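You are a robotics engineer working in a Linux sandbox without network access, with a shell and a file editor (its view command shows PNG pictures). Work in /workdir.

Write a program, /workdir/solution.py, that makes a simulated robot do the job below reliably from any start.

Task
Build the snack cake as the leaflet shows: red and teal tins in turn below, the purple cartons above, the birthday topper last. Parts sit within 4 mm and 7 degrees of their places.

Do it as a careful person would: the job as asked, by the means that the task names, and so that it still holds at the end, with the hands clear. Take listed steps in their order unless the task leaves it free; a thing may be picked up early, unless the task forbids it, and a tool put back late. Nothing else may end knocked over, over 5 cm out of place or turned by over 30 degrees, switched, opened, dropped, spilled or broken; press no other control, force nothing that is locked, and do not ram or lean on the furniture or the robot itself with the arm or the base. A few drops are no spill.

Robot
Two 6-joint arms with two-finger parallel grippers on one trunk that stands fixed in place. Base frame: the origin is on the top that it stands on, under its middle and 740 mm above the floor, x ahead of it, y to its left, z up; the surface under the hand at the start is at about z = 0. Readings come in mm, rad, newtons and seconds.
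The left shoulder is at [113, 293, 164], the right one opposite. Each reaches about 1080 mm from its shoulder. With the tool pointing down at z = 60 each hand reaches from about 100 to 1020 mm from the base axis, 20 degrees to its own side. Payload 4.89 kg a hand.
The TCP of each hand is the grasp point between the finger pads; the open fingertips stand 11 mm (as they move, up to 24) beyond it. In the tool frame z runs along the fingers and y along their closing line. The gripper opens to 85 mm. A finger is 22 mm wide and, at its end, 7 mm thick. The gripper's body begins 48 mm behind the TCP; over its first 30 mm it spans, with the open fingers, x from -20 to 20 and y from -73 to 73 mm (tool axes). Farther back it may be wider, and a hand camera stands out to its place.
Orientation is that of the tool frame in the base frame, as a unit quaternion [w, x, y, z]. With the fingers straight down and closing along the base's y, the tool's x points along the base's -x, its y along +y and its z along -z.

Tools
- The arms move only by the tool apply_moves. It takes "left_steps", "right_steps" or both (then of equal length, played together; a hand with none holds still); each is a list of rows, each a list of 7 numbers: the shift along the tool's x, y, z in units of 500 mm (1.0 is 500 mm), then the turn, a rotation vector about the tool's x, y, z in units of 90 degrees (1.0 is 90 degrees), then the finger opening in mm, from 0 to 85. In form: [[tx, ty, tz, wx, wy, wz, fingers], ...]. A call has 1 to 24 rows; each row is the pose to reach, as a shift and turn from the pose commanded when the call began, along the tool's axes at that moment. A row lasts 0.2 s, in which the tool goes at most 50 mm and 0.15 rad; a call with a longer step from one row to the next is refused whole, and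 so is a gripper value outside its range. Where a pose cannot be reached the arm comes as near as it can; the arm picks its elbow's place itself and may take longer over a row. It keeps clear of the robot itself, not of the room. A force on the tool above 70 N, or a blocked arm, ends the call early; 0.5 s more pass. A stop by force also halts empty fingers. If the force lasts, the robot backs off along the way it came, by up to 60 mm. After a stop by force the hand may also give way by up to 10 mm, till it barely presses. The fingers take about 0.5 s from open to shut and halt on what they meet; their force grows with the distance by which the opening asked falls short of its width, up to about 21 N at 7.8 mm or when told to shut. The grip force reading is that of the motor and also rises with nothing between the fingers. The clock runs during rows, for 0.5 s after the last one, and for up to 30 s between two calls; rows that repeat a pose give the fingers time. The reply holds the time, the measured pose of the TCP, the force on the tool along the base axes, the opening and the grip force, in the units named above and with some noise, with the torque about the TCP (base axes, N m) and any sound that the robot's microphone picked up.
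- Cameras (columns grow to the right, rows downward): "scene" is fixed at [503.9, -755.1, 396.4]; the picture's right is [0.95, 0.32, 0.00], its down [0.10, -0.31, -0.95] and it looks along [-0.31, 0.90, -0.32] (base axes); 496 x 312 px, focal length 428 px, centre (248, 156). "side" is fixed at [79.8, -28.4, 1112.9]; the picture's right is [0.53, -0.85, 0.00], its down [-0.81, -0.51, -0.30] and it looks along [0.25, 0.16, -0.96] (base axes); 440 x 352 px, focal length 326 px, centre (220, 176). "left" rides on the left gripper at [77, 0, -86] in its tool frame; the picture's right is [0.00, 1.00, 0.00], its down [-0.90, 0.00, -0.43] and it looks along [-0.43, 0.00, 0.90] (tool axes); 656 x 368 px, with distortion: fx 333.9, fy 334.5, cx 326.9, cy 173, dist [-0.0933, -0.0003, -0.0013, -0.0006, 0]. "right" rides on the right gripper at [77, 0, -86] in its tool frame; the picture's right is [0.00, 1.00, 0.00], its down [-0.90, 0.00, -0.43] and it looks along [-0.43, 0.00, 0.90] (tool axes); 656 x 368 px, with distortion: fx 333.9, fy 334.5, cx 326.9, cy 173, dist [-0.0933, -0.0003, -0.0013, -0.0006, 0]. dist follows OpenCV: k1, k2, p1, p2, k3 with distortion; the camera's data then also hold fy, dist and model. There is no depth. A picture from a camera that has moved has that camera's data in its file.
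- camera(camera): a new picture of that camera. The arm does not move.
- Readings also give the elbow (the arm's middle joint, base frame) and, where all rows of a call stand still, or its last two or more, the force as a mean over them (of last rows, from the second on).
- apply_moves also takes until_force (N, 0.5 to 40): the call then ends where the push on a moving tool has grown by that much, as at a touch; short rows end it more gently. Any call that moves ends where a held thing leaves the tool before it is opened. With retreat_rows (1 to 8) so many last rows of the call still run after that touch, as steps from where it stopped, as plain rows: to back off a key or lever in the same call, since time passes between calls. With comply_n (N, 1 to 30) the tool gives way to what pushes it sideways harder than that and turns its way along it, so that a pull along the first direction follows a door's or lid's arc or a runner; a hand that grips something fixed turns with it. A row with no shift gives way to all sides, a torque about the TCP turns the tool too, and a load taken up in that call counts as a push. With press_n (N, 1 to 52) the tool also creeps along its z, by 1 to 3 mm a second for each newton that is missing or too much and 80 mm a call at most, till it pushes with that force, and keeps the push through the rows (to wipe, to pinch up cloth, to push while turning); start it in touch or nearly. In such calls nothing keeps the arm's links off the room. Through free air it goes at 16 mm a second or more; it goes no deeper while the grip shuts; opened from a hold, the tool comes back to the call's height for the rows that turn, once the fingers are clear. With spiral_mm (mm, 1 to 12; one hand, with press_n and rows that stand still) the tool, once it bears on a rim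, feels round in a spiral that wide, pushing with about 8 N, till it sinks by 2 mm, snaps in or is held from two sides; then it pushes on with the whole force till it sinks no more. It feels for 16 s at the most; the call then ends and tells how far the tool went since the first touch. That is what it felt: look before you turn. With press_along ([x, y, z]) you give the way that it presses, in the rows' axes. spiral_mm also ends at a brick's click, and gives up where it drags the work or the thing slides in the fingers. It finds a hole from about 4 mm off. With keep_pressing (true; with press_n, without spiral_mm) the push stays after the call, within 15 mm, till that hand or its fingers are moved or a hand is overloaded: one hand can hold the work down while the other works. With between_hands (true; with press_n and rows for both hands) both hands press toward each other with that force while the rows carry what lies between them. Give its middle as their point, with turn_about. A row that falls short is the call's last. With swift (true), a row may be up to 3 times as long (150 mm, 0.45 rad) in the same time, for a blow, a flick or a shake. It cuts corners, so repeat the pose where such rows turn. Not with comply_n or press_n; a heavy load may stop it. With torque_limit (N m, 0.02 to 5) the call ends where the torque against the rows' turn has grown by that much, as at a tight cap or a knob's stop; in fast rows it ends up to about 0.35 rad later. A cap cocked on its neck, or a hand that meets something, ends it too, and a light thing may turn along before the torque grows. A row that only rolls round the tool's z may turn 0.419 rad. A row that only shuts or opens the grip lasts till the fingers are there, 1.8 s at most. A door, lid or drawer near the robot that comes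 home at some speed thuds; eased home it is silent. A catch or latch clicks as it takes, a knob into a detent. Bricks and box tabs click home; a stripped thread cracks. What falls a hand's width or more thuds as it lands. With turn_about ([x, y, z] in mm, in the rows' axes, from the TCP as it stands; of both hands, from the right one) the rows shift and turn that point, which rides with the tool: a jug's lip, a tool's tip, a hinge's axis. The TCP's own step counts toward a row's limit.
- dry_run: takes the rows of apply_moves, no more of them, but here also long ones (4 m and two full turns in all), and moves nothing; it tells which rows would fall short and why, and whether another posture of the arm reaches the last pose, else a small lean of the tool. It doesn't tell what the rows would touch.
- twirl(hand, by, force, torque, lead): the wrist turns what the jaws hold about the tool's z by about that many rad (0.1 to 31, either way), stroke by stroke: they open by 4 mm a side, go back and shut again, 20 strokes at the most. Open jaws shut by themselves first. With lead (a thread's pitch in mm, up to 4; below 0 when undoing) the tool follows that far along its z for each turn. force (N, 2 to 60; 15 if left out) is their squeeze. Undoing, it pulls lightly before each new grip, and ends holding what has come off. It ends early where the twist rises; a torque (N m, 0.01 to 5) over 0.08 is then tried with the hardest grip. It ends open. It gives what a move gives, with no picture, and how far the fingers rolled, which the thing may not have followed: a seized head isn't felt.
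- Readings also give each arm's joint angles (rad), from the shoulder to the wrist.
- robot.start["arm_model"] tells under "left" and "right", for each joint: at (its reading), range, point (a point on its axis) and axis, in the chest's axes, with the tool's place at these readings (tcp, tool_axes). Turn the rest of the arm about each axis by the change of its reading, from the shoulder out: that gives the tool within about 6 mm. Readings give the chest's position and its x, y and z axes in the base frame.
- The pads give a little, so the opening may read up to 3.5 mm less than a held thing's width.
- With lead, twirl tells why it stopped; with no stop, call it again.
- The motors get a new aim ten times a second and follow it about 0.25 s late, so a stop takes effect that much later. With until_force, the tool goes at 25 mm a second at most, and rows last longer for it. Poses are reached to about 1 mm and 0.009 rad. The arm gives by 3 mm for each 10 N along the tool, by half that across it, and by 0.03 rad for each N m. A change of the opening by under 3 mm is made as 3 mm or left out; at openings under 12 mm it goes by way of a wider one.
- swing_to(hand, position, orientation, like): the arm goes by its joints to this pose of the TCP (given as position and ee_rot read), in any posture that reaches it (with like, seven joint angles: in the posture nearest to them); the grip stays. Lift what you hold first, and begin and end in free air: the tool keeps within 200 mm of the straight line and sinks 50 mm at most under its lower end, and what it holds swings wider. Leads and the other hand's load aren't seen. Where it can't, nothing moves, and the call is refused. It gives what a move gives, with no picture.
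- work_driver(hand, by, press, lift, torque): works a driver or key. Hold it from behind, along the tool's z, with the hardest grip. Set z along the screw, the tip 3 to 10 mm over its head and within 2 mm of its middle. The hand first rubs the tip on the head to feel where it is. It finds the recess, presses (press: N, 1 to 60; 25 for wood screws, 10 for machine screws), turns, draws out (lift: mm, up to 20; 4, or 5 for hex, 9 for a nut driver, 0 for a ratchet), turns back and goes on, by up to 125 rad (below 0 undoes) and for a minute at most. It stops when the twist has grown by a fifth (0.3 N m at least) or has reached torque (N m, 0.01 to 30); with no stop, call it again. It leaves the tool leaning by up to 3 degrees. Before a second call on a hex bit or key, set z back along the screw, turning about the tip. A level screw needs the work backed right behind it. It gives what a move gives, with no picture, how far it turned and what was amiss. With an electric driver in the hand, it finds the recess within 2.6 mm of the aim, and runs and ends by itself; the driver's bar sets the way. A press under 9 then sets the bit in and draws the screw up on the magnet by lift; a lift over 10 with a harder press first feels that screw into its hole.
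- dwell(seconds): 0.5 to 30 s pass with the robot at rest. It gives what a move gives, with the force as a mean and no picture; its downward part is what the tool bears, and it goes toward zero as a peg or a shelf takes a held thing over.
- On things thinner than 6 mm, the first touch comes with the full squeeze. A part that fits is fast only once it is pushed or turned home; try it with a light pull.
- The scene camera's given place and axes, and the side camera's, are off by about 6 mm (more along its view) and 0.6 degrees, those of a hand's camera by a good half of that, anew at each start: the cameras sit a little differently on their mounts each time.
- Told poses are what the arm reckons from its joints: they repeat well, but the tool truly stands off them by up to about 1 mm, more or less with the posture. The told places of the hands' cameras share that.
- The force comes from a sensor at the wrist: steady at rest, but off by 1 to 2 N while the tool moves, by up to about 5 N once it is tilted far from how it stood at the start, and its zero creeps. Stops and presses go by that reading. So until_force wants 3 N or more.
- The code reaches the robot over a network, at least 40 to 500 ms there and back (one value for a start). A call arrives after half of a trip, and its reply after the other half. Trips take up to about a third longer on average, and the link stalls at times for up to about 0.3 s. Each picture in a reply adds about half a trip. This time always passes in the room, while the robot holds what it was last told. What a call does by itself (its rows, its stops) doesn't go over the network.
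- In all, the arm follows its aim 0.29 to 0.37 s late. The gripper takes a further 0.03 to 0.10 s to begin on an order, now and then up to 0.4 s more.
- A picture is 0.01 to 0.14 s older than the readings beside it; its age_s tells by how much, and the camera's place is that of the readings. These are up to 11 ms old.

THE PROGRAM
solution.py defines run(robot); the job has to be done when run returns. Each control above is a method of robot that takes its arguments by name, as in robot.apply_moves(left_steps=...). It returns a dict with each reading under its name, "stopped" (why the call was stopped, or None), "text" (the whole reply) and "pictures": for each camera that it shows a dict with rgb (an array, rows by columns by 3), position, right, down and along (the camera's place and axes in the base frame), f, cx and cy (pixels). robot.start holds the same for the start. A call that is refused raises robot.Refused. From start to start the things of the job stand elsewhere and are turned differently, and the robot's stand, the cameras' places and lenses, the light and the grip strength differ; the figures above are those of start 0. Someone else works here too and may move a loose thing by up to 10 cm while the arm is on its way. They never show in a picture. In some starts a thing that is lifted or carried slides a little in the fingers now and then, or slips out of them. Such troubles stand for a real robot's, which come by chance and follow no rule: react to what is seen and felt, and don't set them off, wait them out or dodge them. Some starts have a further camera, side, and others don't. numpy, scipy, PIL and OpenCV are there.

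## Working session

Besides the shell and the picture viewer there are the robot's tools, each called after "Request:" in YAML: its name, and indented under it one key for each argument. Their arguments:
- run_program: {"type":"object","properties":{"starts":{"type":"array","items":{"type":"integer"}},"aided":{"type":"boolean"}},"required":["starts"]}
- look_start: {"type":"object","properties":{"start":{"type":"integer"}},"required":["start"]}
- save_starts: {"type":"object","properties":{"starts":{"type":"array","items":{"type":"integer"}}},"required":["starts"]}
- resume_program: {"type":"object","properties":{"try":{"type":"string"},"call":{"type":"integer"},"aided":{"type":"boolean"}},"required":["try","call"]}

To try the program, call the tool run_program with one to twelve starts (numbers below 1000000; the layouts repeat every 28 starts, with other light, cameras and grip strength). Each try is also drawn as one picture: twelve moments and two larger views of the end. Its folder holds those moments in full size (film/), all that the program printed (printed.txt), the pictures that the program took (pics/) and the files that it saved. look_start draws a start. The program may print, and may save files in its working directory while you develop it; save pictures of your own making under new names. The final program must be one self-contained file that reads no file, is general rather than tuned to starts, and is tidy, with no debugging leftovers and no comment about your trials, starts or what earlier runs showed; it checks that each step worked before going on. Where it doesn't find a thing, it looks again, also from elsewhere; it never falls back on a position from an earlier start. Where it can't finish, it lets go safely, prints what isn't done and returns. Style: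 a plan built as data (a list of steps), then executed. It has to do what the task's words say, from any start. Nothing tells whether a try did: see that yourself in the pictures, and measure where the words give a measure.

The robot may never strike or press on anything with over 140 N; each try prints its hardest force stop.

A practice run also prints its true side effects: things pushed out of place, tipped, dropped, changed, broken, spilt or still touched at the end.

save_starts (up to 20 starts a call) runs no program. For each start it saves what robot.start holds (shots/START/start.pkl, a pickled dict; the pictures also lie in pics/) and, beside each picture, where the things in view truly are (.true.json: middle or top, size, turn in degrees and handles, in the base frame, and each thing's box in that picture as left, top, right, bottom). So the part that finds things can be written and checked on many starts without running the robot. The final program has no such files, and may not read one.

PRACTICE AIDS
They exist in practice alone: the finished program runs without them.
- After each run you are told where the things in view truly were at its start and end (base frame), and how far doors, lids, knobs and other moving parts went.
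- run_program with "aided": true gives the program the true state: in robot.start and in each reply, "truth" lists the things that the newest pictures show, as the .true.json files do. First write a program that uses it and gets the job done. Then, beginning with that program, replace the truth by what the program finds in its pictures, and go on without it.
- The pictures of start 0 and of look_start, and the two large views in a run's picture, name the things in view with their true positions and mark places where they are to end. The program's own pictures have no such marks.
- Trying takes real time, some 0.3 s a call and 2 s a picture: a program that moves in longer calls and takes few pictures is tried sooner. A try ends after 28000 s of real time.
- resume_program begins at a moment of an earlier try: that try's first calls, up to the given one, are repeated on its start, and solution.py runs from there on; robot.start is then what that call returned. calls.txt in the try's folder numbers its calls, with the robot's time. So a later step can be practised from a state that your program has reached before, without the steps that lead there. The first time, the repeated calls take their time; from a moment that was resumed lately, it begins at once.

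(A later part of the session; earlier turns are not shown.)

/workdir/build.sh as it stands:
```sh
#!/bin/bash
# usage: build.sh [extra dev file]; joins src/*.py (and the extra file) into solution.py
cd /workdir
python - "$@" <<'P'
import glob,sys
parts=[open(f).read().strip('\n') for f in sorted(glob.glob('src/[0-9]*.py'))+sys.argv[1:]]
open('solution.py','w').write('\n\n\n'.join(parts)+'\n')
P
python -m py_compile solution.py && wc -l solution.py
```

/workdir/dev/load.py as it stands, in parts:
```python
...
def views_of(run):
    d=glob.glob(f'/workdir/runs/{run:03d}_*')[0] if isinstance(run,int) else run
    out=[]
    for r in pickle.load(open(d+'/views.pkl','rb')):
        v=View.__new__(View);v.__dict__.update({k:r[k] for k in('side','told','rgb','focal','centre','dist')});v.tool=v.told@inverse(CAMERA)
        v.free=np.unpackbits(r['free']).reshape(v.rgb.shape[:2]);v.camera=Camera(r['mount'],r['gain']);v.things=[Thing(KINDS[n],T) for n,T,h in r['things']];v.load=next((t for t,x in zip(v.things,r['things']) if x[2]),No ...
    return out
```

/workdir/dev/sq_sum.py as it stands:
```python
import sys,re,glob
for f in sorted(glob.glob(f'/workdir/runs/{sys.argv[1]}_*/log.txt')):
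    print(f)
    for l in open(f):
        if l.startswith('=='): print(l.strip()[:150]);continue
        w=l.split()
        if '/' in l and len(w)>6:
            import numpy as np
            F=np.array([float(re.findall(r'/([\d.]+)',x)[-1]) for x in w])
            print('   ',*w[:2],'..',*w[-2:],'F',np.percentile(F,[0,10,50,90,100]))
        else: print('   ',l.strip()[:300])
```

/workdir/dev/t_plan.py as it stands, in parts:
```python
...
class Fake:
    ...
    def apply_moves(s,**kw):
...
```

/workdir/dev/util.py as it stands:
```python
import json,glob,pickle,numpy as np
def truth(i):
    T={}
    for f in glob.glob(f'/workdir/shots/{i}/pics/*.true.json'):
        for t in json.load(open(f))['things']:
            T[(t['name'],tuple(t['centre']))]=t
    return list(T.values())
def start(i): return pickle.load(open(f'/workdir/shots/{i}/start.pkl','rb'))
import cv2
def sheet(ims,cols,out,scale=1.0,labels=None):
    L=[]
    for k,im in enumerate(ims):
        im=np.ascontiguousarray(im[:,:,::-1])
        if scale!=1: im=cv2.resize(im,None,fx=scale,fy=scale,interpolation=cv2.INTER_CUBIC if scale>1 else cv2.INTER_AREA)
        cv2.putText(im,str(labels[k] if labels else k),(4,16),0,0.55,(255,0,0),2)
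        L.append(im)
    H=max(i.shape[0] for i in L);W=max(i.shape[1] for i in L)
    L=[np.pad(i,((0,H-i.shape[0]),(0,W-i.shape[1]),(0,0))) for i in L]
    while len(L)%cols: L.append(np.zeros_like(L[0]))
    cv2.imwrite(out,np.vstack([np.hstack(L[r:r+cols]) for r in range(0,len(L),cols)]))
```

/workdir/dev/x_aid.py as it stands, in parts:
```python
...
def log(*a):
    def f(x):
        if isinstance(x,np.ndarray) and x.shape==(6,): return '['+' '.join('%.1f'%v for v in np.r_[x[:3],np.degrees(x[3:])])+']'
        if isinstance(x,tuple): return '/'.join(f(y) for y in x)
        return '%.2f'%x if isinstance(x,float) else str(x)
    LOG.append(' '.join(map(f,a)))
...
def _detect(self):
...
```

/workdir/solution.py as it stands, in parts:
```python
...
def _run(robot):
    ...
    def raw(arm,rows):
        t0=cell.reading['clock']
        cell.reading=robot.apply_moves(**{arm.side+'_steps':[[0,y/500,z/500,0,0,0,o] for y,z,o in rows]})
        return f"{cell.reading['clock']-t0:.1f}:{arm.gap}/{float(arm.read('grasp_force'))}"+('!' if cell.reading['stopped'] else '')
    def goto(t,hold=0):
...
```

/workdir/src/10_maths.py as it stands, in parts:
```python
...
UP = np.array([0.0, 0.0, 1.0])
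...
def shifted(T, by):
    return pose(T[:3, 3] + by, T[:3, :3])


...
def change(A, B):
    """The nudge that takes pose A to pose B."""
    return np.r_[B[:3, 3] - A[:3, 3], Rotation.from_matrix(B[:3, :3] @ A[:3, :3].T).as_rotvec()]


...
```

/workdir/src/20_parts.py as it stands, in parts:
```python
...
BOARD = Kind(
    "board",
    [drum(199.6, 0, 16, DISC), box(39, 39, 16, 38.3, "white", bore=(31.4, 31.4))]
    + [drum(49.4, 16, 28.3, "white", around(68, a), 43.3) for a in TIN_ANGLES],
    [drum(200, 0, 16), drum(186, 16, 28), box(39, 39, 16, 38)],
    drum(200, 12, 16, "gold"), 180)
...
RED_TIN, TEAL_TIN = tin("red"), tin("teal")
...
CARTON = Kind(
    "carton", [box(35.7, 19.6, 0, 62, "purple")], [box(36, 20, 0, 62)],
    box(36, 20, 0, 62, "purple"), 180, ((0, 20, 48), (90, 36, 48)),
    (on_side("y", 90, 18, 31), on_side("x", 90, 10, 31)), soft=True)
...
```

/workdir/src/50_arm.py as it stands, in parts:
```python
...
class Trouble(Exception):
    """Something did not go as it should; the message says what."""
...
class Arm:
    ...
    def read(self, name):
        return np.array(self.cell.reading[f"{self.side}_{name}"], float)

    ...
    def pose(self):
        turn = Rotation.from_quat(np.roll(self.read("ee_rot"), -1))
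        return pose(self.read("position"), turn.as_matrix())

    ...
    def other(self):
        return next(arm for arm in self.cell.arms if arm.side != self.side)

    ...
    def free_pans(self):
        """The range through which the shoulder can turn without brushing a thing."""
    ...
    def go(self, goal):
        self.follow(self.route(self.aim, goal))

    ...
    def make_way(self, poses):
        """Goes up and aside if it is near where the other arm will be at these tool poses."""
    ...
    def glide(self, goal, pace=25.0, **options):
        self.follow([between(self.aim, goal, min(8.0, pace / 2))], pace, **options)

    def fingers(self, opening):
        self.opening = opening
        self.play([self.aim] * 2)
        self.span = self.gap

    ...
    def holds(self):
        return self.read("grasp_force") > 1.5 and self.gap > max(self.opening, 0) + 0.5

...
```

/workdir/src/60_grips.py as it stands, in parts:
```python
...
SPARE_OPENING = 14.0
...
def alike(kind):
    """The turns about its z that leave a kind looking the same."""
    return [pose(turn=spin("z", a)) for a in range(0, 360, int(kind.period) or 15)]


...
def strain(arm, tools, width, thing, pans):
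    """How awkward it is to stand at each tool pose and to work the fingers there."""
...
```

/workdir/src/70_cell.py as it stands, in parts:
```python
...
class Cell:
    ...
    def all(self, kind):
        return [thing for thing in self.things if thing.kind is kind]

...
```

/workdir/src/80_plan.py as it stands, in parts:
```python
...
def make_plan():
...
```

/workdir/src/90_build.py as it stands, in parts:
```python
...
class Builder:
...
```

Request:
run_program:
  starts: [3,29,1,0]
  aided: true

```text
start 3: the program ran to its end; ended at 288 s after 219 calls; force stops 0; side effects: cake tin2 broken; picture: runs/036_start3/film.png
truly, at the start (base frame, mm): round cake board middle [304.0, 120.0, 19.0], turned -90.0 degrees; square pillar middle [423.0, 310.0, 52.0], turned 118.0 degrees; red wafer roll tin middle [448.0, 162.0, 45.0], turned 97.0 degrees; teal wafer roll tin middle [273.0, 294.0, 45.0], turned 173.0 degrees; red wafer roll tin middle [498.0, 345.0, 45.0], turned -113.0 degrees; teal wafer roll tin middle [294.0, 462.0, 45.0], turned 49.0 degrees; red wafer roll tin middle [192.0, 336.0, 45.0], turned 170.0 degrees; teal wafer roll tin middle [592.0, 343.0, 45.0], turned -34.0 degrees; middle tier middle [321.0, -130.0, 42.0], turned -88.0 degrees; plum drop carton middle [449.0, 235.0, 31.0], turned -9.0 degrees; plum drop carton middle [248.0, -15.0, 31.0], turned -164.0 degrees; plum drop carton middle [198.0, -87.0, 31.0], turned 157.0 degrees; plum drop carton middle [209.0, -239.0, 31.0], turned 161.0 degrees; top tier middle [410.0, -290.0, 22.0], turned 8.0 degrees; birthday topper middle [381.0, 386.0, 57.0], turned -107.0 degrees; leaflet middle [616.0, 32.0, 133.0], turned -93.0 degrees
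truly, at the end (base frame, mm): round cake board middle [304.0, 120.0, 19.0], turned -90.0 degrees; square pillar middle [423.0, 310.0, 52.0], turned 118.0 degrees; red wafer roll tin middle [447.0, 164.0, 45.0], turned 94.0 degrees; teal wafer roll tin middle [271.0, 295.0, 45.0], turned 179.0 degrees; red wafer roll tin middle [498.0, 347.0, 45.0], turned -112.0 degrees; teal wafer roll tin middle [294.0, 462.0, 45.0], turned 49.0 degrees; red wafer roll tin middle [192.0, 336.0, 45.0], turned 170.0 degrees; teal wafer roll tin middle [591.0, 344.0, 45.0], turned -34.0 degrees; middle tier middle [321.0, -130.0, 42.0], turned -88.0 degrees; plum drop carton middle [449.0, 235.0, 31.0], turned -9.0 degrees; plum drop carton middle [248.0, -16.0, 31.0], turned -164.0 degrees; plum drop carton middle [197.0, -85.0, 31.0], turned 157.0 degrees; plum drop carton middle [209.0, -239.0, 31.0], turned 161.0 degrees; top tier middle [410.0, -290.0, 22.0], turned 8.0 degrees; birthday topper middle [381.0, 386.0, 57.0], turned -107.0 degrees; topper holder middle [381.0, 386.0, 15.0], turned 73.0 degrees
truly, parts that move: ceiling light switch rocker turns from -7 (shut) to 7 (open) degrees: 7 at the start, 7 to 7 on the way, 7 at the end

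start 29: the program ran to its end; ended at 272 s after 190 calls; force stops 0; side effects: cake tin3 broken; cake tin4 broken; cake carton2 broken; cake carton3 broken; picture: runs/036_start29/film.png
truly, at the start (base frame, mm): round cake board middle [372.0, 93.0, 19.0], turned -147.0 degrees; square pillar middle [491.0, 276.0, 52.0], turned 25.0 degrees; red wafer roll tin middle [290.0, 319.0, 45.0], turned -23.0 degrees; teal wafer roll tin middle [327.0, 418.0, 45.0], turned -9.0 degrees; red wafer roll tin middle [207.0, 468.0, 45.0], turned 151.0 degrees; teal wafer roll tin middle [362.0, 527.0, 45.0], turned -22.0 degrees; red wafer roll tin middle [185.0, 162.0, 45.0], turned -161.0 degrees; teal wafer roll tin middle [384.0, 305.0, 45.0], turned 100.0 degrees; middle tier middle [396.0, -189.0, 42.0], turned -3.0 degrees; plum drop carton middle [129.0, 36.0, 31.0], turned 159.0 degrees; plum drop carton middle [100.0, -271.0, 31.0], turned 143.0 degrees; plum drop carton middle [105.0, -173.0, 31.0], turned 148.0 degrees; plum drop carton middle [250.0, -160.0, 31.0], turned -75.0 degrees; top tier middle [407.0, -347.0, 22.0], turned 96.0 degrees; birthday topper middle [428.0, 422.0, 57.0], turned -113.0 degrees; ceiling light switch rocker middle [734.0, 500.0, 403.0], turned to 7.0 degrees (shut -7.0, open 7.0)
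truly, at the end (base frame, mm): round cake board middle [372.0, 93.0, 19.0], turned -147.0 degrees; square pillar middle [491.0, 276.0, 52.0], turned 25.0 degrees; red wafer roll tin middle [290.0, 320.0, 45.0], turned -20.0 degrees; teal wafer roll tin middle [325.0, 418.0, 45.0], turned -9.0 degrees; red wafer roll tin middle [207.0, 468.0, 45.0], turned 151.0 degrees; teal wafer roll tin middle [361.0, 528.0, 45.0], turned -23.0 degrees; red wafer roll tin middle [185.0, 163.0, 45.0], turned -160.0 degrees; teal wafer roll tin middle [383.0, 307.0, 45.0], turned 100.0 degrees; middle tier middle [396.0, -189.0, 42.0], turned -3.0 degrees; plum drop carton middle [129.0, 38.0, 31.0], turned 159.0 degrees; plum drop carton middle [100.0, -271.0, 31.0], turned 143.0 degrees; plum drop carton middle [105.0, -173.0, 31.0], turned 148.0 degrees; plum drop carton middle [250.0, -160.0, 31.0], turned -75.0 degrees; top tier middle [407.0, -347.0, 22.0], turned 96.0 degrees; birthday topper middle [428.0, 422.0, 57.0], turned -113.0 degrees; leaflet middle [624.0, 100.0, 133.0], turned -90.0 degrees
truly, parts that move: ceiling light switch rocker turns from -7 (shut) to 7 (open) degrees: 7 at the start, 7 to 7 on the way, 7 at the end

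start 1: the program ran to its end; ended at 470 s after 356 calls; force stops 0; side effects: cake tin0 broken; cake tin1 broken; cake tin4 broken; picture: runs/036_start1/film.png
truly, at the start (base frame, mm): round cake board middle [372.0, 93.0, 19.0], turned -147.0 degrees; square pillar middle [491.0, 276.0, 52.0], turned 25.0 degrees; red wafer roll tin middle [290.0, 319.0, 45.0], turned -23.0 degrees; teal wafer roll tin middle [327.0, 418.0, 45.0], turned -9.0 degrees; red wafer roll tin middle [207.0, 468.0, 45.0], turned 151.0 degrees; teal wafer roll tin middle [362.0, 527.0, 45.0], turned -22.0 degrees; red wafer roll tin middle [185.0, 162.0, 45.0], turned -161.0 degrees; teal wafer roll tin middle [384.0, 305.0, 45.0], turned 100.0 degrees; middle tier middle [396.0, -189.0, 42.0], turned -3.0 degrees; plum drop carton middle [129.0, 36.0, 31.0], turned 159.0 degrees; plum drop carton middle [100.0, -271.0, 31.0], turned 143.0 degrees; plum drop carton middle [105.0, -173.0, 31.0], turned 148.0 degrees; plum drop carton middle [250.0, -160.0, 31.0], turned -75.0 degrees; top tier middle [407.0, -347.0, 22.0], turned 96.0 degrees; birthday topper middle [428.0, 422.0, 57.0], turned -113.0 degrees; leaflet middle [624.0, 100.0, 133.0], turned -90.0 degrees
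truly, at the end (base frame, mm): round cake board middle [372.0, 93.0, 19.0], turned -147.0 degrees; square pillar middle [491.0, 276.0, 52.0], turned 25.0 degrees; red wafer roll tin middle [290.0, 320.0, 45.0], turned -23.0 degrees; teal wafer roll tin middle [327.0, 418.0, 45.0], turned -9.0 degrees; red wafer roll tin middle [207.0, 468.0, 45.0], turned 151.0 degrees; teal wafer roll tin middle [361.0, 529.0, 45.0], turned -25.0 degrees; red wafer roll tin middle [185.0, 163.0, 45.0], turned -158.0 degrees; teal wafer roll tin middle [383.0, 306.0, 45.0], turned 100.0 degrees; middle tier middle [396.0, -189.0, 42.0], turned -3.0 degrees; plum drop carton middle [129.0, 35.0, 31.0], turned 159.0 degrees; plum drop carton middle [100.0, -271.0, 31.0], turned 143.0 degrees; plum drop carton middle [106.0, -171.0, 31.0], turned 148.0 degrees; plum drop carton middle [249.0, -158.0, 31.0], turned -75.0 degrees; top tier middle [407.0, -347.0, 22.0], turned 96.0 degrees; birthday topper middle [428.0, 422.0, 57.0], turned -113.0 degrees; leaflet middle [624.0, 100.0, 133.0], turned -90.0 degrees

start 0: the program ran to its end; ended at 567 s after 317 calls; force stops 0; side effects: none; picture: runs/036_start0/film.png
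truly, at the start (base frame, mm): round cake board middle [364.0, 71.0, 19.0], turned 19.0 degrees; square pillar middle [432.0, 532.0, 52.0], turned 123.0 degrees; red wafer roll tin middle [188.0, 414.0, 45.0], turned 19.0 degrees; teal wafer roll tin middle [224.0, 309.0, 45.0], turned -145.0 degrees; red wafer roll tin middle [344.0, 267.0, 45.0], turned 29.0 degrees; teal wafer roll tin middle [339.0, 477.0, 45.0], turned 79.0 degrees; red wafer roll tin middle [421.0, 238.0, 45.0], turned 90.0 degrees; teal wafer roll tin middle [316.0, 395.0, 45.0], turned 19.0 degrees; middle tier middle [382.0, -205.0, 42.0], turned 20.0 degrees; plum drop carton middle [148.0, 14.0, 31.0], turned 158.0 degrees; plum drop carton middle [242.0, 229.0, 31.0], turned 176.0 degrees; plum drop carton middle [109.0, -280.0, 31.0], turned -138.0 degrees; plum drop carton middle [122.0, -196.0, 31.0], turned 5.0 degrees; top tier middle [101.0, -110.0, 22.0], turned -161.0 degrees; birthday topper middle [526.0, 317.0, 57.0], turned -80.0 degrees; leaflet middle [613.0, -8.0, 133.0], turned -91.0 degrees
truly, at the end (base frame, mm): round cake board middle [405.0, 107.0, 19.0], turned 20.0 degrees; square pillar middle [432.0, 532.0, 52.0], turned 123.0 degrees; red wafer roll tin middle [188.0, 414.0, 45.0], turned 19.0 degrees; teal wafer roll tin middle [224.0, 309.0, 45.0], turned -145.0 degrees; red wafer roll tin middle [344.0, 266.0, 45.0], turned 29.0 degrees; teal wafer roll tin middle [338.0, 478.0, 45.0], turned 79.0 degrees; red wafer roll tin middle [421.0, 239.0, 45.0], turned 89.0 degrees; teal wafer roll tin middle [315.0, 396.0, 45.0], turned 18.0 degrees; middle tier middle [382.0, -205.0, 42.0], turned 20.0 degrees; plum drop carton middle [148.0, 16.0, 31.0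], turned 158.0 degrees; plum drop carton middle [241.0, 231.0, 31.0], turned 176.0 degrees; plum drop carton middle [109.0, -280.0, 31.0], turned -138.0 degrees; plum drop carton middle [122.0, -196.0, 31.0], turned 5.0 degrees; top tier middle [101.0, -110.0, 22.0], turned -161.0 degrees; birthday topper middle [526.0, 317.0, 57.0], turned -80.0 degrees; leaflet middle [613.0, -8.0, 133.0], turned -91.0 degrees
```

```bash
cd /workdir; python dev/sq_sum.py 036 | cut -c1-170
```

```text
/workdir/runs/036_start0/log.txt
    survey 16 0.00
    skip
    skip
== red tin (41, 45, 40) 1
    1.7:41.7/0.4>2.4:39.9/0.1!
    push -0.73 0.34 [-0.4,-0.2,3.0,3.2,3.0,3.6,3.1]
== teal tin (41, 45, 39.5) 16
    1.8:41.7/0.3>1.7:40.8/3.0 1.6:41.1/1.2>1.6:40.8/2.7 .. 1.7:41.1/1.6>1.6:40.8/3.3 1.6:41.1/1.5>2.3:40.8/2.6 F [2.6  2.7  2.9  3.25 3.5 ]
    push -1.07 0.30 [-0.2,0.6,3.0,4.8,5.1,4.9,4.9]
== red tin (41.3, 39.6) 16
    1.6:42.0/0.3>1.8:41.1/3.5 1.5:42.0/0.1>2.2:41.1/4.1 .. 1.9:42.0/0.3>1.6:41.1/3.8 1.7:42.0/0.1>1.5:41.1/3.4 F [3.4  3.5  3.9  4.35 4.4 ]
    push -0.77 0.08 [-0.3,-0.4,1.7,3.1,4.1,4.0,4.0]
== teal tin (39.5,) 16
    1.6:41.7/2.8 1.6:41.1/3.9 .. 1.6:41.7/2.2 1.7:41.1/3.4 F [2.2 2.3 3.2 3.8 3.9]
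    push -0.71 0.12 [0.1,-0.1,1.7,2.7,2.7,2.8,2.6]
== carton (18.3,) 16
    1.5:19.2/2.0 1.6:19.5/2.3 .. 1.7:19.5/1.6 1.7:19.5/1.8 F [1.6  1.65 2.1  2.5  2.6 ]
    push -0.34 0.49 [0.2,0.2,2.2,4.2,4.0,4.1,4.0]
== carton (19, 23, 18) 16
    1.6:20.1/1.2>1.6:19.2/2.5 1.6:19.5/0.9>1.6:19.2/3.1 .. 1.6:19.5/1.0>1.7:19.2/3.2 1.6:19.5/1.2>1.6:19.2/3.3 F [2.5  2.65 3.   3.2  3.3 ]
    skip
    skip
/workdir/runs/036_start1/log.txt
    survey 16 0.00
== red tin (40.5,) 3
    1.1:41.3/1.8 1.1:41.3/2.2 1.6:40.3/0.0!
    push 0.21 0.44 [0.7,0.1,0.3,0.4,0.8,0.7,0.6]
== teal tin (40,) 16
    1.4:43.7/0.6 1.2:40.3/0.1 .. 1.1:40.3/0.1 1.1:40.3/0.1 F [0.   0.   0.1  0.15 0.6 ]
    skip
    push -0.23 1.03 [0.2,0.9,3.9,4.1,3.9,3.9,4.5]
== teal tin (41, 45, 39.5) 16
    1.2:41.5/0.7>1.2:41.3/2.9 1.2:41.5/1.0>1.0:41.3/3.2 .. 1.2:41.3/1.0>1.1:40.8/3.4 1.1:41.5/0.3>1.1:40.8/2.7 F [2.3  2.65 2.9  3.6  3.7 ]
    push 0.44 1.04 [0.8,1.0,1.1,1.4,1.1,0.8,1.0]
== red tin (41.3, 39.6) 16
    1.2:42.0/0.0>1.6:40.8/4.3 1.2:41.5/1.0>1.5:40.8/4.7 .. 1.1:41.5/0.0>1.6:38.9/0.0 1.2:41.5/0.2>1.5:38.9/0.5 F [0.   0.05 0.55 4.85 5.  ]
    push -0.01 1.10 [0.5,0.6,3.3,5.7,6.2,6.9,6.7]
== teal tin (39.5,) 16
    1.1:41.3/3.4 1.5:41.3/5.6 .. 1.2:41.3/3.0 1.4:41.3/5.5 F [3.   3.2  4.15 5.55 5.8 ]
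== carton (18.3,) 1
    1.9:18.5/0.0!
    skip
    push -0.57 -0.14 [0.0,-0.2,0.7,3.6,5.9,5.8,5.4]
== carton (19.5, 17.8) 16
    1.2:19.7/0.7>1.2:19.2/5.8 1.2:19.9/0.4>1.1:19.2/4.6 .. 1.2:19.9/0.4>1.1:19.2/4.7 1.1:19.9/0.0>1.2:19.2/4.7 F [4.   4.25 4.65 5.   5.8 ]
    push -0.28 0.42 [0.1,-0.1,2.2,3.3,3.1,3.3,3.0]
== carton (34,) 16
    1.1:35.3/2.3 1.2:34.8/2.2 .. 1.2:34.8/2.1 1.1:34.8/2.3 F [1.6  1.95 2.3  2.8  3.  ]
/workdir/runs/036_start29/log.txt
    survey 16 0.00
    push -0.68 0.44 [-0.1,-0.3,1.7,1.9,2.0,1.6,2.0]
== red tin (40.5,) 16
    1.2:41.2/3.1 1.2:41.6/1.0 .. 1.2:41.2/2.5 1.2:41.2/1.3 F [0.4  0.85 2.   2.95 3.1 ]
    push -0.53 0.47 [0.0,0.1,3.5,4.8,5.2,4.9,5.0]
== teal tin (40,) 16
    1.2:41.2/2.5 1.2:40.8/2.9 .. 1.2:40.8/2.4 1.2:40.8/3.5 F [1.4  1.85 3.   3.6  3.6 ]
    skip
== teal tin (41, 45, 39.5) 4
    1.2:41.6/2.4>1.2:41.2/5.2 1.2:41.2/1.5>1.1:41.2/5.9 1.2:41.2/1.9>1.2:40.8/5.7 1.1:41.2/2.7>2.0:40.8/0.0!
== red tin (41.3, 39.6) 2
    1.2:41.6/0.2>1.0:40.8/6.5 1.2:41.6/1.3>1.7:40.0/0.0!
== teal tin (39.5,) 2
    1.1:41.2/3.9 1.8:40.8/2.5!
    push -0.06 0.55 [0.4,0.3,1.6,6.0,6.1,5.7,5.7]
== carton (18.3,) 16
    1.2:19.2/2.9 1.2:19.2/3.7 .. 1.2:19.2/3.3 1.2:19.2/3.7 F [2.9  3.3  3.7  4.05 4.3 ]
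    skip
== carton (19.5, 17.8) 1
    1.2:19.6/0.8>1.5:18.5/1.0!
== carton (34,) 3
    1.2:34.8/2.5 1.2:34.8/3.0 1.5:34.5/0.0!
/workdir/runs/036_start3/log.txt
    survey 16 0.00
    push -1.14 0.55 [-0.4,-0.4,1.7,1.7,1.8,1.8,1.7]
== red tin (40.5,) 16
    1.2:41.2/3.5 1.2:41.6/1.4 .. 1.1:41.2/2.8 1.1:41.2/1.8 F [0.9  1.2  2.   2.85 3.5 ]
    push -0.16 0.42 [-0.2,0.5,3.1,4.4,4.6,4.6,4.9]
== teal tin (40,) 16
    1.2:41.2/3.5 1.1:41.2/4.1 .. 1.2:41.2/2.6 1.2:40.8/4.0 F [1.8  3.05 4.   4.65 4.8 ]
== red tin (41, 45, 40) 2
    1.2:41.2/1.9>1.0:41.2/3.7 1.2:41.6/1.5>1.4:40.4/0.0!
    skip
    skip
    push -0.47 0.77 [0.2,0.8,3.4,5.6,6.0,5.8,5.7]
== teal tin (39.5,) 16
    1.1:40.8/4.1 1.2:40.8/3.8 .. 1.2:40.8/4.3 1.2:40.8/4.5 F [3.7  3.8  4.15 4.4  4.5 ]
    skip
== carton (19, 23, 18) 1
    1.1:19.6/2.6>1.7:18.0/0.1!
    push -0.45 0.32 [0.5,0.3,3.4,6.4,8.6,10.1,10.1]
== carton (19.5, 17.8) 16
    1.2:20.0/0.2>1.1:18.8/6.5 1.1:20.0/1.3>1.2:18.8/7.3 .. 1.2:19.6/1.0>1.0:18.8/7.2 1.2:19.6/0.7>1.1:18.8/7.1 F [6.5  6.8  7.35 7.7  8.  ]
    skip
```

```bash
cd /workdir; sed -n 3p runs/035_start29/log.txt | cut -c1-700; echo; sed -n 5p runs/035_start29/log.txt | cut -c1-560; echo;  sed -n 13p runs/035_start29/log.txt | cut -c1-400; echo; grep -A1 "41.3, 39.6" runs/036_start1/log.txt | cut -c1-460;  grep -A1 "(39.5,)" runs/036_start1/log.txt | cut -c1-460; sed -n '/^def _run/,$p' runs/012_start1/solution.py | tail -14 | cut -c1-260
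```

```text
1.4:41.6/0.9>1.4:40.4/8.2 1.4:41.2/1.4>1.4:40.0/8.5 1.4:41.2/0.2>1.2:40.0/7.3 1.4:41.6/0.3>1.1:40.0/8.2 1.4:41.2/0.0>1.2:40.0/7.5 1.3:41.6/0.1>1.2:40.0/7.2 1.4:41.6/0.0>1.1:40.0/8.5 1.4:41.2/0.0>1.2:40.0/6.8 1.4:41.6/0.1>1.2:40.0/8.0 1.4:41.2/0.1>1.1:40.0/6.9 1.4:41.6/0.1>1.2:40.0/8.0 1.3:41.2/0.1>1.2:40.0/7.4 1.4:41.6/0.0>1.2:40.0/7.8 1.4:41.2/0.0>1.2:40.0/4.7 1.4:40.8/0.1>1.4:40.0/6.5 1.4:41.6/0.0>1.2:40.0/8.6 1.4:41.2/0.0>1.1:40.0/7.7 1.4:41.6/0.1>1.2:40.0/7.7 1.4:41.6/0.0>1.2:40.0/7.7 1.4:41.6/0.0>1.2:40.0/8.1 1.4:41.6/0.1>1.3:40.0/7.9 1.4:41.2/0.0>1.2:40.0/6.8 1.4:41.6/0.1>1.2:40.0/7.9 1.4:41.2/0.0>1.2:40.0/6.9 1.3:41.6/0.0>1.2:40.0/7.1 1.4:41.6/0.1>1.2:40.0/7.5 1.7:41.6/0.1>1.2:40.0/8.

1.4:41.6/0.5>1.4:40.0/8.7 1.4:40.8/0.6>1.4:40.0/6.9 1.4:41.2/0.6>1.4:39.6/8.7 1.4:41.2/0.1>1.2:40.0/6.7 1.4:41.2/0.1>1.2:40.0/4.8 1.4:40.8/0.0>1.2:40.0/6.9 1.4:41.6/0.1>2.0:39.3/4.1 1.4:40.8/0.1>1.2:39.3/4.2 1.4:40.8/0.0>1.2:39.3/4.2 1.4:40.8/0.1>1.2:39.3/3.8 1.4:40.8/0.0>1.2:39.3/4.1 1.3:40.8/0.0>1.2:39.3/4.0 1.3:40.8/0.0>1.9:39.3/3.8 1.4:40.8/0.2>1.1:39.3/4.1 1.4:40.8/0.1>1.2:39.3/3.5 1.4:40.8/0.1>1.1:39.3/3.5 1.4:40.8/0.1>1.2:39.3/3.8 1.3:40.8/0.0>1.2:39.3/4.2 1.4:40.8/0.2>1.2:39.3/3.2 1.4:40.8/0.0>1.2:39.3/4.2 1.4:40.8/0.1>1.2:39.3/3.5 1.4:40.8/0.0>1

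1.4:42.0/0.6>1.8:40.8/8.6 1.4:42.4/0.0>1.1:41.2/6.1 1.4:42.0/0.0>1.4:41.2/7.0 1.4:42.4/0.1>1.2:41.2/6.4 1.3:42.4/0.0>1.3:41.2/8.3 1.4:42.4/0.1>1.2:41.2/5.4 1.4:42.0/0.6>2.0:40.4/7.1 1.5:42.0/0.0>1.1:40.8/4.3 1.4:42.4/0.0>1.2:40.8/4.1 1.4:42.4/0.1>1.2:40.8/3.7 1.3:42.4/0.0>1.7:38.7/0.1!

== red tin (41.3, 39.6) 16
1.2:42.0/0.0>1.6:40.8/4.3 1.2:41.5/1.0>1.5:40.8/4.7 1.1:41.5/0.1>1.6:40.8/4.8 1.2:41.5/0.8>1.2:40.8/4.9 1.1:41.5/0.5>1.2:40.8/5.0 1.1:41.5/0.5>2.0:40.8/4.5 1.2:41.5/0.5>1.1:40.8/4.5 1.1:41.5/0.2>1.8:42.5/0.1 1.1:41.5/0.1>1.6:38.4/0.2 1.2:41.5/0.0>1.5:38.4/0.6 1.1:41.5/0.2>1.6:38.9/0.3 1.2:41.5/0.1>1.6:38.9/0.5 1.2:41.5/0.0>1.5:38.9/0.3 1.1:41.5/0.0>1.6:38.9/0.0 1.1:41.5/0.0>1.6:38.9/0.0 1.2:41.5/0.2>1.5:38.9/0.5
== teal tin (39.5,) 16
1.1:41.3/3.4 1.5:41.3/5.6 1.1:41.3/3.0 1.4:41.3/4.6 1.2:41.3/3.5 1.4:41.3/5.2 1.2:41.3/3.5 1.4:41.3/5.8 1.2:41.3/3.4 1.4:41.3/5.3 1.2:41.3/3.7 1.4:41.3/5.0 1.2:41.3/3.5 1.4:41.3/4.7 1.2:41.3/3.0 1.4:41.3/5.5
    for t,(name,rows) in zip(tins,S.items()):
        k=t.kind
        for g in grasps(cell.arms,t,shifted(t.pose,UP*130)):
            g.seat=shifted(t.pose,UP*130)
            if b.has_way(g): break
        arm=g.arm;out=[]
        arm.fingers(g.width+SPARE_OPENING);arm.go(t.pose@g.tool)
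        for n in range(40):
            r=raw(arm,rows);f=arm.read('grasp_force')
            if f<2: r+='!'+raw(arm,[(0,A)]*2)
            out.append(r);bad=arm.read('grasp_force')<1.5
            raw(arm,[(0,O)]*2)
            if bad: break
        log('==',name,len(out),' '.join(out))
```

```bash
cd /workdir; sed -i 's/^KINDS=.*/KINDS={k.name:k for k in list(NAMES.values())+[STAND,UNSEEN]};KINDS["cake"]=BOARD/' dev/load.py; cd dev; python - <<'E'
from load import *
V=views_of('/workdir/runs/033_start3')
im=np.vstack([np.hstack([V[23].rgb,V[25].rgb]),np.hstack([V[24].rgb,V[26].rgb])])
cv2.imwrite('/workdir/pics/a.png',im[...,::-1])
E
```

```text
(no output)
```

View /workdir/pics/a.png

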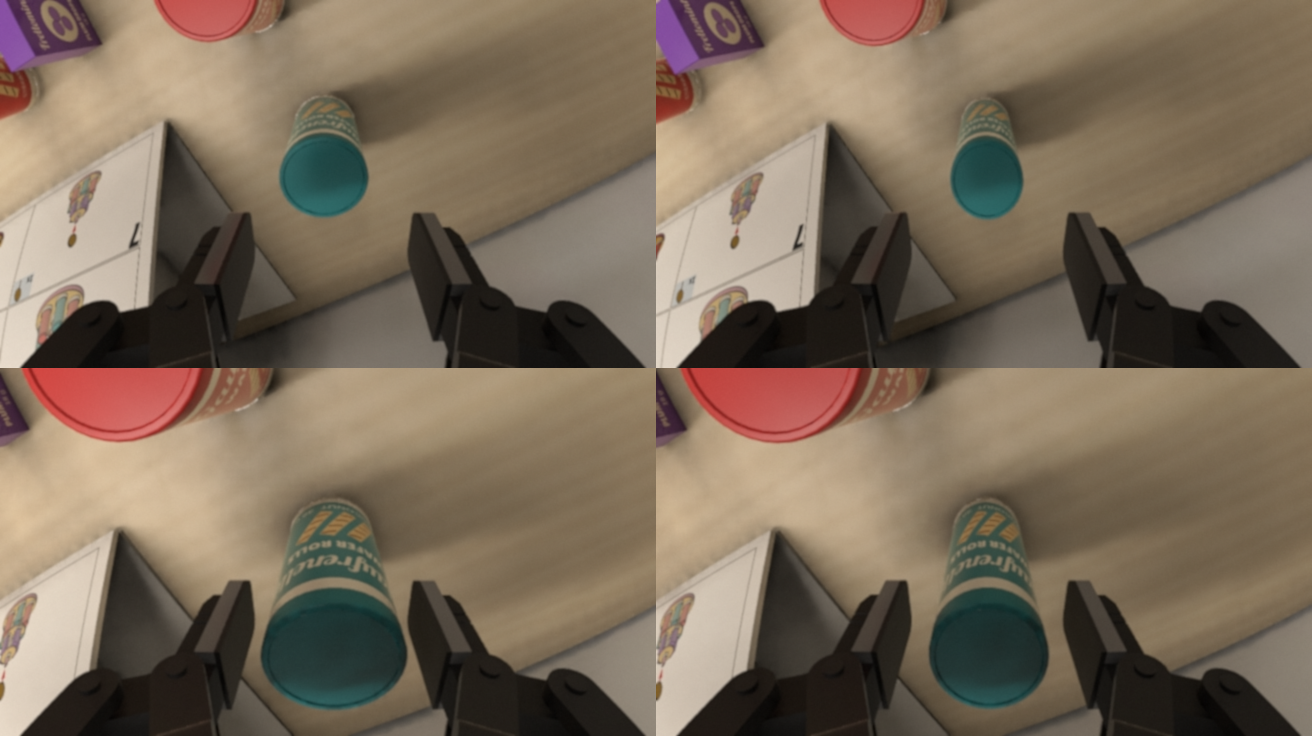

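```bash
cd /workdir; cat > dev/x_sq.py <<'E'
def _run(robot):
    b=Builder(robot,make_plan());cell=b.cell;_detect(cell);cell.lost=[];b.cake=cell.all(BOARD)[0]
    tins=[t for t in cell.things if t.kind in(RED_TIN,TEAL_TIN)]
    def state(arm,t0): return f"{cell.reading['clock']-t0:.1f}:{arm.gap}/{float(arm.read('grasp_force'))}"+('!' if cell.reading['stopped'] else '')
    def raw(arm,*rows):
        t0=cell.reading['clock']
        cell.reading=robot.apply_moves(**{arm.side+'_steps':[[0,0,z/500,0,0,0,o] for z,o in rows]})
        return state(arm,t0)
    def goto(t):
        for arm in sorted(cell.arms,key=lambda a:norm(a.linkage.shoulder-t.pose[:3,3])):
            for cost,tool,w in sorted(holds(t.kind,0),key=lambda h:(h[2],h[0]))[:1]:
                T=[t.pose@a@tool for a in alike(t.kind)];c=strain(arm,T,w,t,arm.free_pans())
                if c.min()<np.inf:
                    try: arm.other.make_way([T[c.argmin()]]);arm.fingers(w+SPARE_OPENING);arm.go(T[c.argmin()]);return arm,w
                    except Trouble as e: log(e)
        raise Trouble('skip')
    log('max',raw(cell.arms[0],(0,0)))
    def touch(arm,w,under,least):
        o=[]
        for k in range(6):
            o.append(raw(arm,(0,w-under)))
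            if arm.read('grasp_force')>=least: break
            raw(arm,(0,w+4))
        return ','.join(o)
    def air(arm,w): return [touch(arm,w,1,1.5),raw(arm,(-5,w-1)),raw(arm,(0,w-4)),raw(arm,(5,w-4))]
    def wait(arm,w): r=[touch(arm,w,1,1.5)];robot.dwell(seconds=3);return r+[raw(arm,(0,w-4))]
    def light(arm,w): return [touch(arm,w,.5,.4),raw(arm,(0,w-3.5))]
    def lifting(arm,w): return [touch(arm,w,1,1.5),raw(arm,(-5,w-4)),raw(arm,(5,w-4))]
    def twirl(arm,w):
        t0=cell.reading['clock'];T=arm.pose;cell.reading=robot.twirl(hand=arm.side,by=-.15,force=4,lead=-1);r=[state(arm,t0),cell.reading['text'][-260:].replace('\n',' '),str(change(T,arm.pose))]
        arm.opening=w+SPARE_OPENING;arm.aim=arm.pose;arm.fingers(arm.opening);arm.glide(T);return r
    def carry(arm,w):
        r=[touch(arm,w,1,2)];arm.opening=w-1;arm.aim=T=arm.pose
        arm.glide(shifted(T,120*UP),42)
        for k in range(3): arm.glide(shifted(T,(0,50*(-1)**k,200)),42)
        arm.glide(shifted(T,120*UP),42);arm.glide(shifted(T,8*UP),42);F=[]
        for k in range(11): raw(arm,(1,w-1));F.append(float(arm.read('force')[2]))
        return r+[str(F).replace(' ','')]
    jobs=list(zip(tins,[air,wait,light,twirl,lifting,carry]))+list(zip(cell.all(CARTON),[air,light,twirl,carry]))
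    for t,job in jobs:
        try: arm,w=goto(t)
        except Trouble as e: log(e);continue
        O=w+SPARE_OPENING
        for n in range(1 if job is carry else 3):
            try: r=job(arm,w)
            except Trouble as e: r=[str(e)]
            log(t.kind.name[:3],job.__name__,*r);raw(arm,(0,O))
            if any('!' in x for x in r): break
        log('   after',raw(arm,(0,w-1)));raw(arm,(0,O));arm.opening=O;arm.aim=arm.pose;arm.glide(shifted(arm.aim,70*UP))
E
./build.sh dev/x_aid.py dev/x_sq.py
```

```text
1657 solution.py
```

Request:
run_program:
  starts: [3,29]
  aided: true

```text
start 3: the program ran to its end; ended at 58 s after 44 calls; force stops 0; side effects: none; picture: runs/037_start3/film.png
truly, at the start (base frame, mm): round cake board middle [304.0, 120.0, 19.0], turned -90.0 degrees; square pillar middle [423.0, 310.0, 52.0], turned 118.0 degrees; red wafer roll tin middle [448.0, 162.0, 45.0], turned 97.0 degrees; teal wafer roll tin middle [273.0, 294.0, 45.0], turned 173.0 degrees; red wafer roll tin middle [498.0, 345.0, 45.0], turned -113.0 degrees; teal wafer roll tin middle [294.0, 462.0, 45.0], turned 49.0 degrees; red wafer roll tin middle [192.0, 336.0, 45.0], turned 170.0 degrees; teal wafer roll tin middle [592.0, 343.0, 45.0], turned -34.0 degrees; middle tier middle [321.0, -130.0, 42.0], turned -88.0 degrees; plum drop carton middle [449.0, 235.0, 31.0], turned -9.0 degrees; plum drop carton middle [248.0, -15.0, 31.0], turned -164.0 degrees; plum drop carton middle [198.0, -87.0, 31.0], turned 157.0 degrees; plum drop carton middle [209.0, -239.0, 31.0], turned 161.0 degrees; top tier middle [410.0, -290.0, 22.0], turned 8.0 degrees; birthday topper middle [381.0, 386.0, 57.0], turned -107.0 degrees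; leaflet middle [616.0, 32.0, 133.0], turned -93.0 degrees
truly, at the end (base frame, mm): round cake board middle [304.0, 120.0, 19.0], turned -90.0 degrees; square pillar middle [423.0, 310.0, 52.0], turned 118.0 degrees; red wafer roll tin middle [447.0, 162.0, 45.0], turned 96.0 degrees; teal wafer roll tin middle [273.0, 294.0, 45.0], turned 173.0 degrees; red wafer roll tin middle [498.0, 345.0, 45.0], turned -113.0 degrees; teal wafer roll tin middle [294.0, 462.0, 45.0], turned 49.0 degrees; red wafer roll tin middle [192.0, 336.0, 45.0], turned 170.0 degrees; teal wafer roll tin middle [592.0, 343.0, 45.0], turned -34.0 degrees; middle tier middle [321.0, -130.0, 42.0], turned -88.0 degrees; plum drop carton middle [449.0, 235.0, 31.0], turned -9.0 degrees; plum drop carton middle [248.0, -15.0, 31.0], turned -164.0 degrees; plum drop carton middle [198.0, -87.0, 31.0], turned 157.0 degrees; plum drop carton middle [209.0, -239.0, 31.0], turned 161.0 degrees; top tier middle [410.0, -290.0, 22.0], turned 8.0 degrees; birthday topper middle [381.0, 386.0, 57.0], turned -107.0 degrees; leaflet middle [616.0, 32.0, 133.0], turned -93.0 degrees
truly, parts that move: ceiling light switch rocker turns from -7 (shut) to 7 (open) degrees: 7 at the start, 7 to 7 on the way, 7 at the end
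^^^^^^^^^^^^^^^^^^^^^^^^^^^^^^^^^^^^^^^^^^^^^^^^^^^^^^^^^^^^
  File "solution.py", line 936, in follow
    raise Trouble(f"the {self.side} arm fell short")
<run_path>.Trouble: the left arm fell short

start 29: the program ran to its end; ended at 334 s after 224 calls; force stops 0; side effects: cake tin3 broken; cake carton2 broken; picture: runs/037_start29/film.png
truly, at the start (base frame, mm): round cake board middle [372.0, 93.0, 19.0], turned -147.0 degrees; square pillar middle [491.0, 276.0, 52.0], turned 25.0 degrees; red wafer roll tin middle [290.0, 319.0, 45.0], turned -23.0 degrees; teal wafer roll tin middle [327.0, 418.0, 45.0], turned -9.0 degrees; red wafer roll tin middle [207.0, 468.0, 45.0], turned 151.0 degrees; teal wafer roll tin middle [362.0, 527.0, 45.0], turned -22.0 degrees; red wafer roll tin middle [185.0, 162.0, 45.0], turned -161.0 degrees; teal wafer roll tin middle [384.0, 305.0, 45.0], turned 100.0 degrees; middle tier middle [396.0, -189.0, 42.0], turned -3.0 degrees; plum drop carton middle [129.0, 36.0, 31.0], turned 159.0 degrees; plum drop carton middle [100.0, -271.0, 31.0], turned 143.0 degrees; plum drop carton middle [105.0, -173.0, 31.0], turned 148.0 degrees; plum drop carton middle [250.0, -160.0, 31.0], turned -75.0 degrees; top tier middle [407.0, -347.0, 22.0], turned 96.0 degrees; birthday topper middle [428.0, 422.0, 57.0], turned -113.0 degrees; ceiling light switch rocker middle [734.0, 500.0, 403.0], turned to 7.0 degrees (shut -7.0, open 7.0)
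truly, at the end (base frame, mm): round cake board middle [372.0, 93.0, 19.0], turned -147.0 degrees; square pillar middle [491.0, 276.0, 52.0], turned 25.0 degrees; red wafer roll tin middle [291.0, 319.0, 45.0], turned -22.0 degrees; teal wafer roll tin middle [327.0, 419.0, 45.0], turned -9.0 degrees; red wafer roll tin middle [207.0, 468.0, 45.0], turned 151.0 degrees; teal wafer roll tin middle [362.0, 527.0, 45.0], turned -9.0 degrees; red wafer roll tin middle [185.0, 162.0, 45.0], turned -161.0 degrees; teal wafer roll tin middle [383.0, 305.0, 45.0], turned 100.0 degrees; middle tier middle [396.0, -189.0, 42.0], turned -3.0 degrees; plum drop carton middle [129.0, 36.0, 31.0], turned 159.0 degrees; plum drop carton middle [100.0, -271.0, 31.0], turned 143.0 degrees; plum drop carton middle [105.0, -173.0, 31.0], turned 157.0 degrees; plum drop carton middle [250.0, -160.0, 31.0], turned -75.0 degrees; top tier middle [407.0, -347.0, 22.0], turned 96.0 degrees; birthday topper middle [428.0, 422.0, 57.0], turned -113.0 degrees; topper holder middle [428.0, 422.0, 15.0], turned 67.0 degrees
truly, parts that move: ceiling light switch rocker turns from -7 (shut) to 7 (open) degrees: 7 at the start, 7 to 7 on the way, 7 at the end
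```

```bash
cd /workdir; cut -c1-330 runs/037_*/log.txt
```

```text
survey 16 0.00
max 1.4:0.0/30.5
red air 1.2:41.6/0.6,1.2:41.2/1.9 0.9:41.2/2.5 1.2:40.0/8.4 1.0:40.0/8.5
red air 1.2:41.6/0.2,1.2:41.6/0.1,1.2:41.6/0.0,1.2:41.6/0.0,1.0:41.6/0.1,1.0:41.6/0.1 1.6:41.6/0.0 1.7:40.0/7.8 1.0:40.0/8.8
red air 1.2:40.8/0.6,1.0:40.8/0.2,1.1:40.8/0.0,1.2:40.8/0.0,1.0:40.8/0.1,1.0:40.8/0.2 1.6:40.8/0.0 1.7:40.0/7.3 1.0:40.0/8.6
   after 1.6:41.6/0.1
tea wait 1.2:41.6/0.1,1.1:41.6/0.0,1.2:41.6/0.1,1.0:41.6/0.1,1.2:41.6/0.1,1.1:41.6/0.1 4.8:40.4/8.2
tea wait 1.2:41.2/0.8,1.2:41.2/0.4,1.3:41.2/0.5,1.2:41.2/0.1,1.0:41.2/0.1,1.0:41.2/0.0 4.7:40.4/6.5
tea wait 1.2:41.2/0.1,1.0:41.2/0.1,1.2:41.2/0.0,1.2:41.2/0.0,1.2:41.2/0.1,1.2:41.2/0.0 4.8:40.4/6.4
   after 1.1:41.2/1.4
skip
tea twirl 5.2:30.8/0.0 .2 right_grasp_force: 0.0 right_joint angles: [0.415, 0.267, 0.0, 1.29, 1.557, 1.571, 0.415] right_elbow: [159.9, -368.0, 574.0] chest position: [0.0, 0.1, 164.0] chest axes: [[1.0, 0.0, 0.0], [0.0, 1.0, 0.0], [0.0, 0.0, 1.0]] fingers rolled: -0.157 strokes: 1 [ 0.1  -0.2   1.9  -0.   -0.    0.15]
tea twirl 5.1:29.2/0.0 .2 right_grasp_force: 0.1 right_joint angles: [0.415, 0.267, 0.0, 1.29, 1.557, 1.571, 0.415] right_elbow: [159.9, -368.0, 574.0] chest position: [0.0, 0.1, 164.0] chest axes: [[1.0, 0.0, 0.0], [0.0, 1.0, 0.0], [0.0, 0.0, 1.0]] fingers rolled: -0.157 strokes: 1 [-0.1  -0.2   0.3  -0.   -0.    0.15]
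tea twirl 5.4:29.2/0.1 .2 right_grasp_force: 0.1 right_joint angles: [0.415, 0.267, 0.0, 1.29, 1.557, 1.571, 0.415] right_elbow: [159.9, -368.0, 574.0] chest position: [0.0, 0.1, 164.0] chest axes: [[1.0, 0.0, 0.0], [0.0, 1.0, 0.0], [0.0, 0.0, 1.0]] fingers rolled: -0.157 strokes: 1 [0.   0.1  0.3  0.   0.   0.15]
   after 1.2:41.2/0.0
red lifting 1.2:41.6/0.9,1.1:41.2/1.9 1.7:40.8/10.5 1.0:40.8/10.8
red lifting 1.2:41.6/1.6 1.6:40.8/10.2 1.0:40.8/10.5
red lifting 1.2:41.6/1.0,1.0:41.6/0.7,1.1:41.6/1.7 1.7:40.8/10.6 1.0:40.8/10.9
   after 1.2:41.6/1.8
tea carry 1.2:41.6/0.7,1.2:41.6/2.3 [0.1,0.2,0.1,0.0,0.0,0.3,0.3,1.0,3.6,3.8,3.4]
   after 1.2:41.6/1.1
car air 1.2:19.6/2.2 1.0:19.6/2.0 1.1:18.5/9.8 1.0:18.5/10.4
car air 1.2:19.2/1.9 1.0:19.2/1.9 1.1:18.5/9.4 1.0:18.5/9.6
car air 1.2:19.2/1.6 1.0:19.2/1.5 1.0:18.5/9.6 1.0:18.5/9.2
   after 1.2:19.2/1.6
skip
car twirl 5.2:14.8/0.1  right_grasp_force: 0.1 right_joint angles: [0.827, -0.469, 0.0, 2.723, 2.255, 1.571, 1.237] right_elbow: [-75.0, -557.2, 543.0] chest position: [0.0, 0.1, 164.0] chest axes: [[1.0, 0.0, 0.0], [0.0, 1.0, 0.0], [0.0, 0.0, 1.0]] fingers rolled: -0.157 strokes: 1 [ 0.   -0.2   0.8  -0.    0.    0.15]
car twirl 5.1:14.8/0.0 8 right_grasp_force: 0.0 right_joint angles: [0.829, -0.466, 0.0, 2.724, 2.258, 1.573, 1.23] right_elbow: [-74.2, -556.0, 544.0] chest position: [0.0, 0.1, 164.0] chest axes: [[1.0, 0.0, 0.0], [0.0, 1.0, 0.0], [0.0, 0.0, 1.0]] fingers rolled: -0.157 strokes: 1 [-0.1  -0.1   0.   -0.   -0.    0.15]
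car twirl 5.1:14.8/0.1 8 right_grasp_force: 0.1 right_joint angles: [0.82, -0.469, 0.0, 2.726, 2.257, 1.566, 1.225] right_elbow: [-76.1, -556.0, 542.9] chest position: [0.0, 0.1, 164.0] chest axes: [[1.0, 0.0, 0.0], [0.0, 1.0, 0.0], [0.0, 0.0, 1.0]] fingers rolled: -0.157 strokes: 1 [0.6  0.2  0.1  0.01 0.   0.14]
   after 1.2:18.9/0.1
car carry 1.2:19.6/2.3 [0.5,0.1,0.2,0.0,0.0,-0.4,-0.5,0.4,2.7,3.5,3.7]
   after 1.2:19.6/0.9
survey 16 0.00
max 1.3:0.0/35.1
red air 1.1:41.2/2.4 1.0:41.2/2.0 1.8:39.6/7.0 1.0:39.6/7.1
red air 1.2:41.2/0.2,1.1:41.2/0.0,1.1:41.2/0.0,1.1:41.2/0.1,1.1:41.2/0.0,1.1:41.2/0.1 1.6:41.2/0.0 1.0:40.0/5.8 0.9:40.0/7.0
red air 1.2:41.6/0.0,1.0:41.6/0.0,1.2:41.6/0.1,1.2:41.6/0.0,1.2:41.6/0.0,1.1:41.6/0.1 1.6:41.6/0.1 1.6:39.6/8.6 1.0:39.6/9.3
   after 1.1:40.8/0.1
Traceback (most recent call last):
  File "solution.py", line 1603, in run
    try: _run(Spy(robot))
         ~~~~^^^^^^^^^^^^
  File "solution.py", line 1657, in _run
    log('   after',raw(arm,(0,w-1)));raw(arm,(0,O));arm.opening=O;arm.aim=arm.pose;arm.glide(shifted(arm.aim,70*UP))
                                                                                   ~~~~~~~~~^^^^^^^^^^^^^^^^^^^^^^^^
  File "solution.py", line 972, in glide
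    self.follow([between(self.aim, goal, min(8.0, pace / 2))], pace, **options)
    ~~~~~~~~~~~^^^^^^^^^^^^^^^^^^^^^^^^^^^^^^^^^^^^^^^^^^^^^^^^^^^^^^^^^^^^^^^^
  File "solution.py", line 936, in follow
    raise Trouble(f"the {self.side} arm fell short")
<run_path>.Trouble: the left arm fell short
```

```bash
cd /workdir/dev; python - <<'E'
from load import *
V=views_of('/workdir/runs/033_start0')
ims=[]
for k in (18,19,35,36,38,47):
    v=V[k];ims.append(cv2.resize(v.rgb[20:368,180:480],None,fx=1.4,fy=1.4,interpolation=cv2.INTER_CUBIC))
im=np.vstack([np.hstack(ims[:3]),np.hstack(ims[3:])])
cv2.imwrite('/workdir/pics/a.png',im[...,::-1])
E
```

```text
(no output)
```

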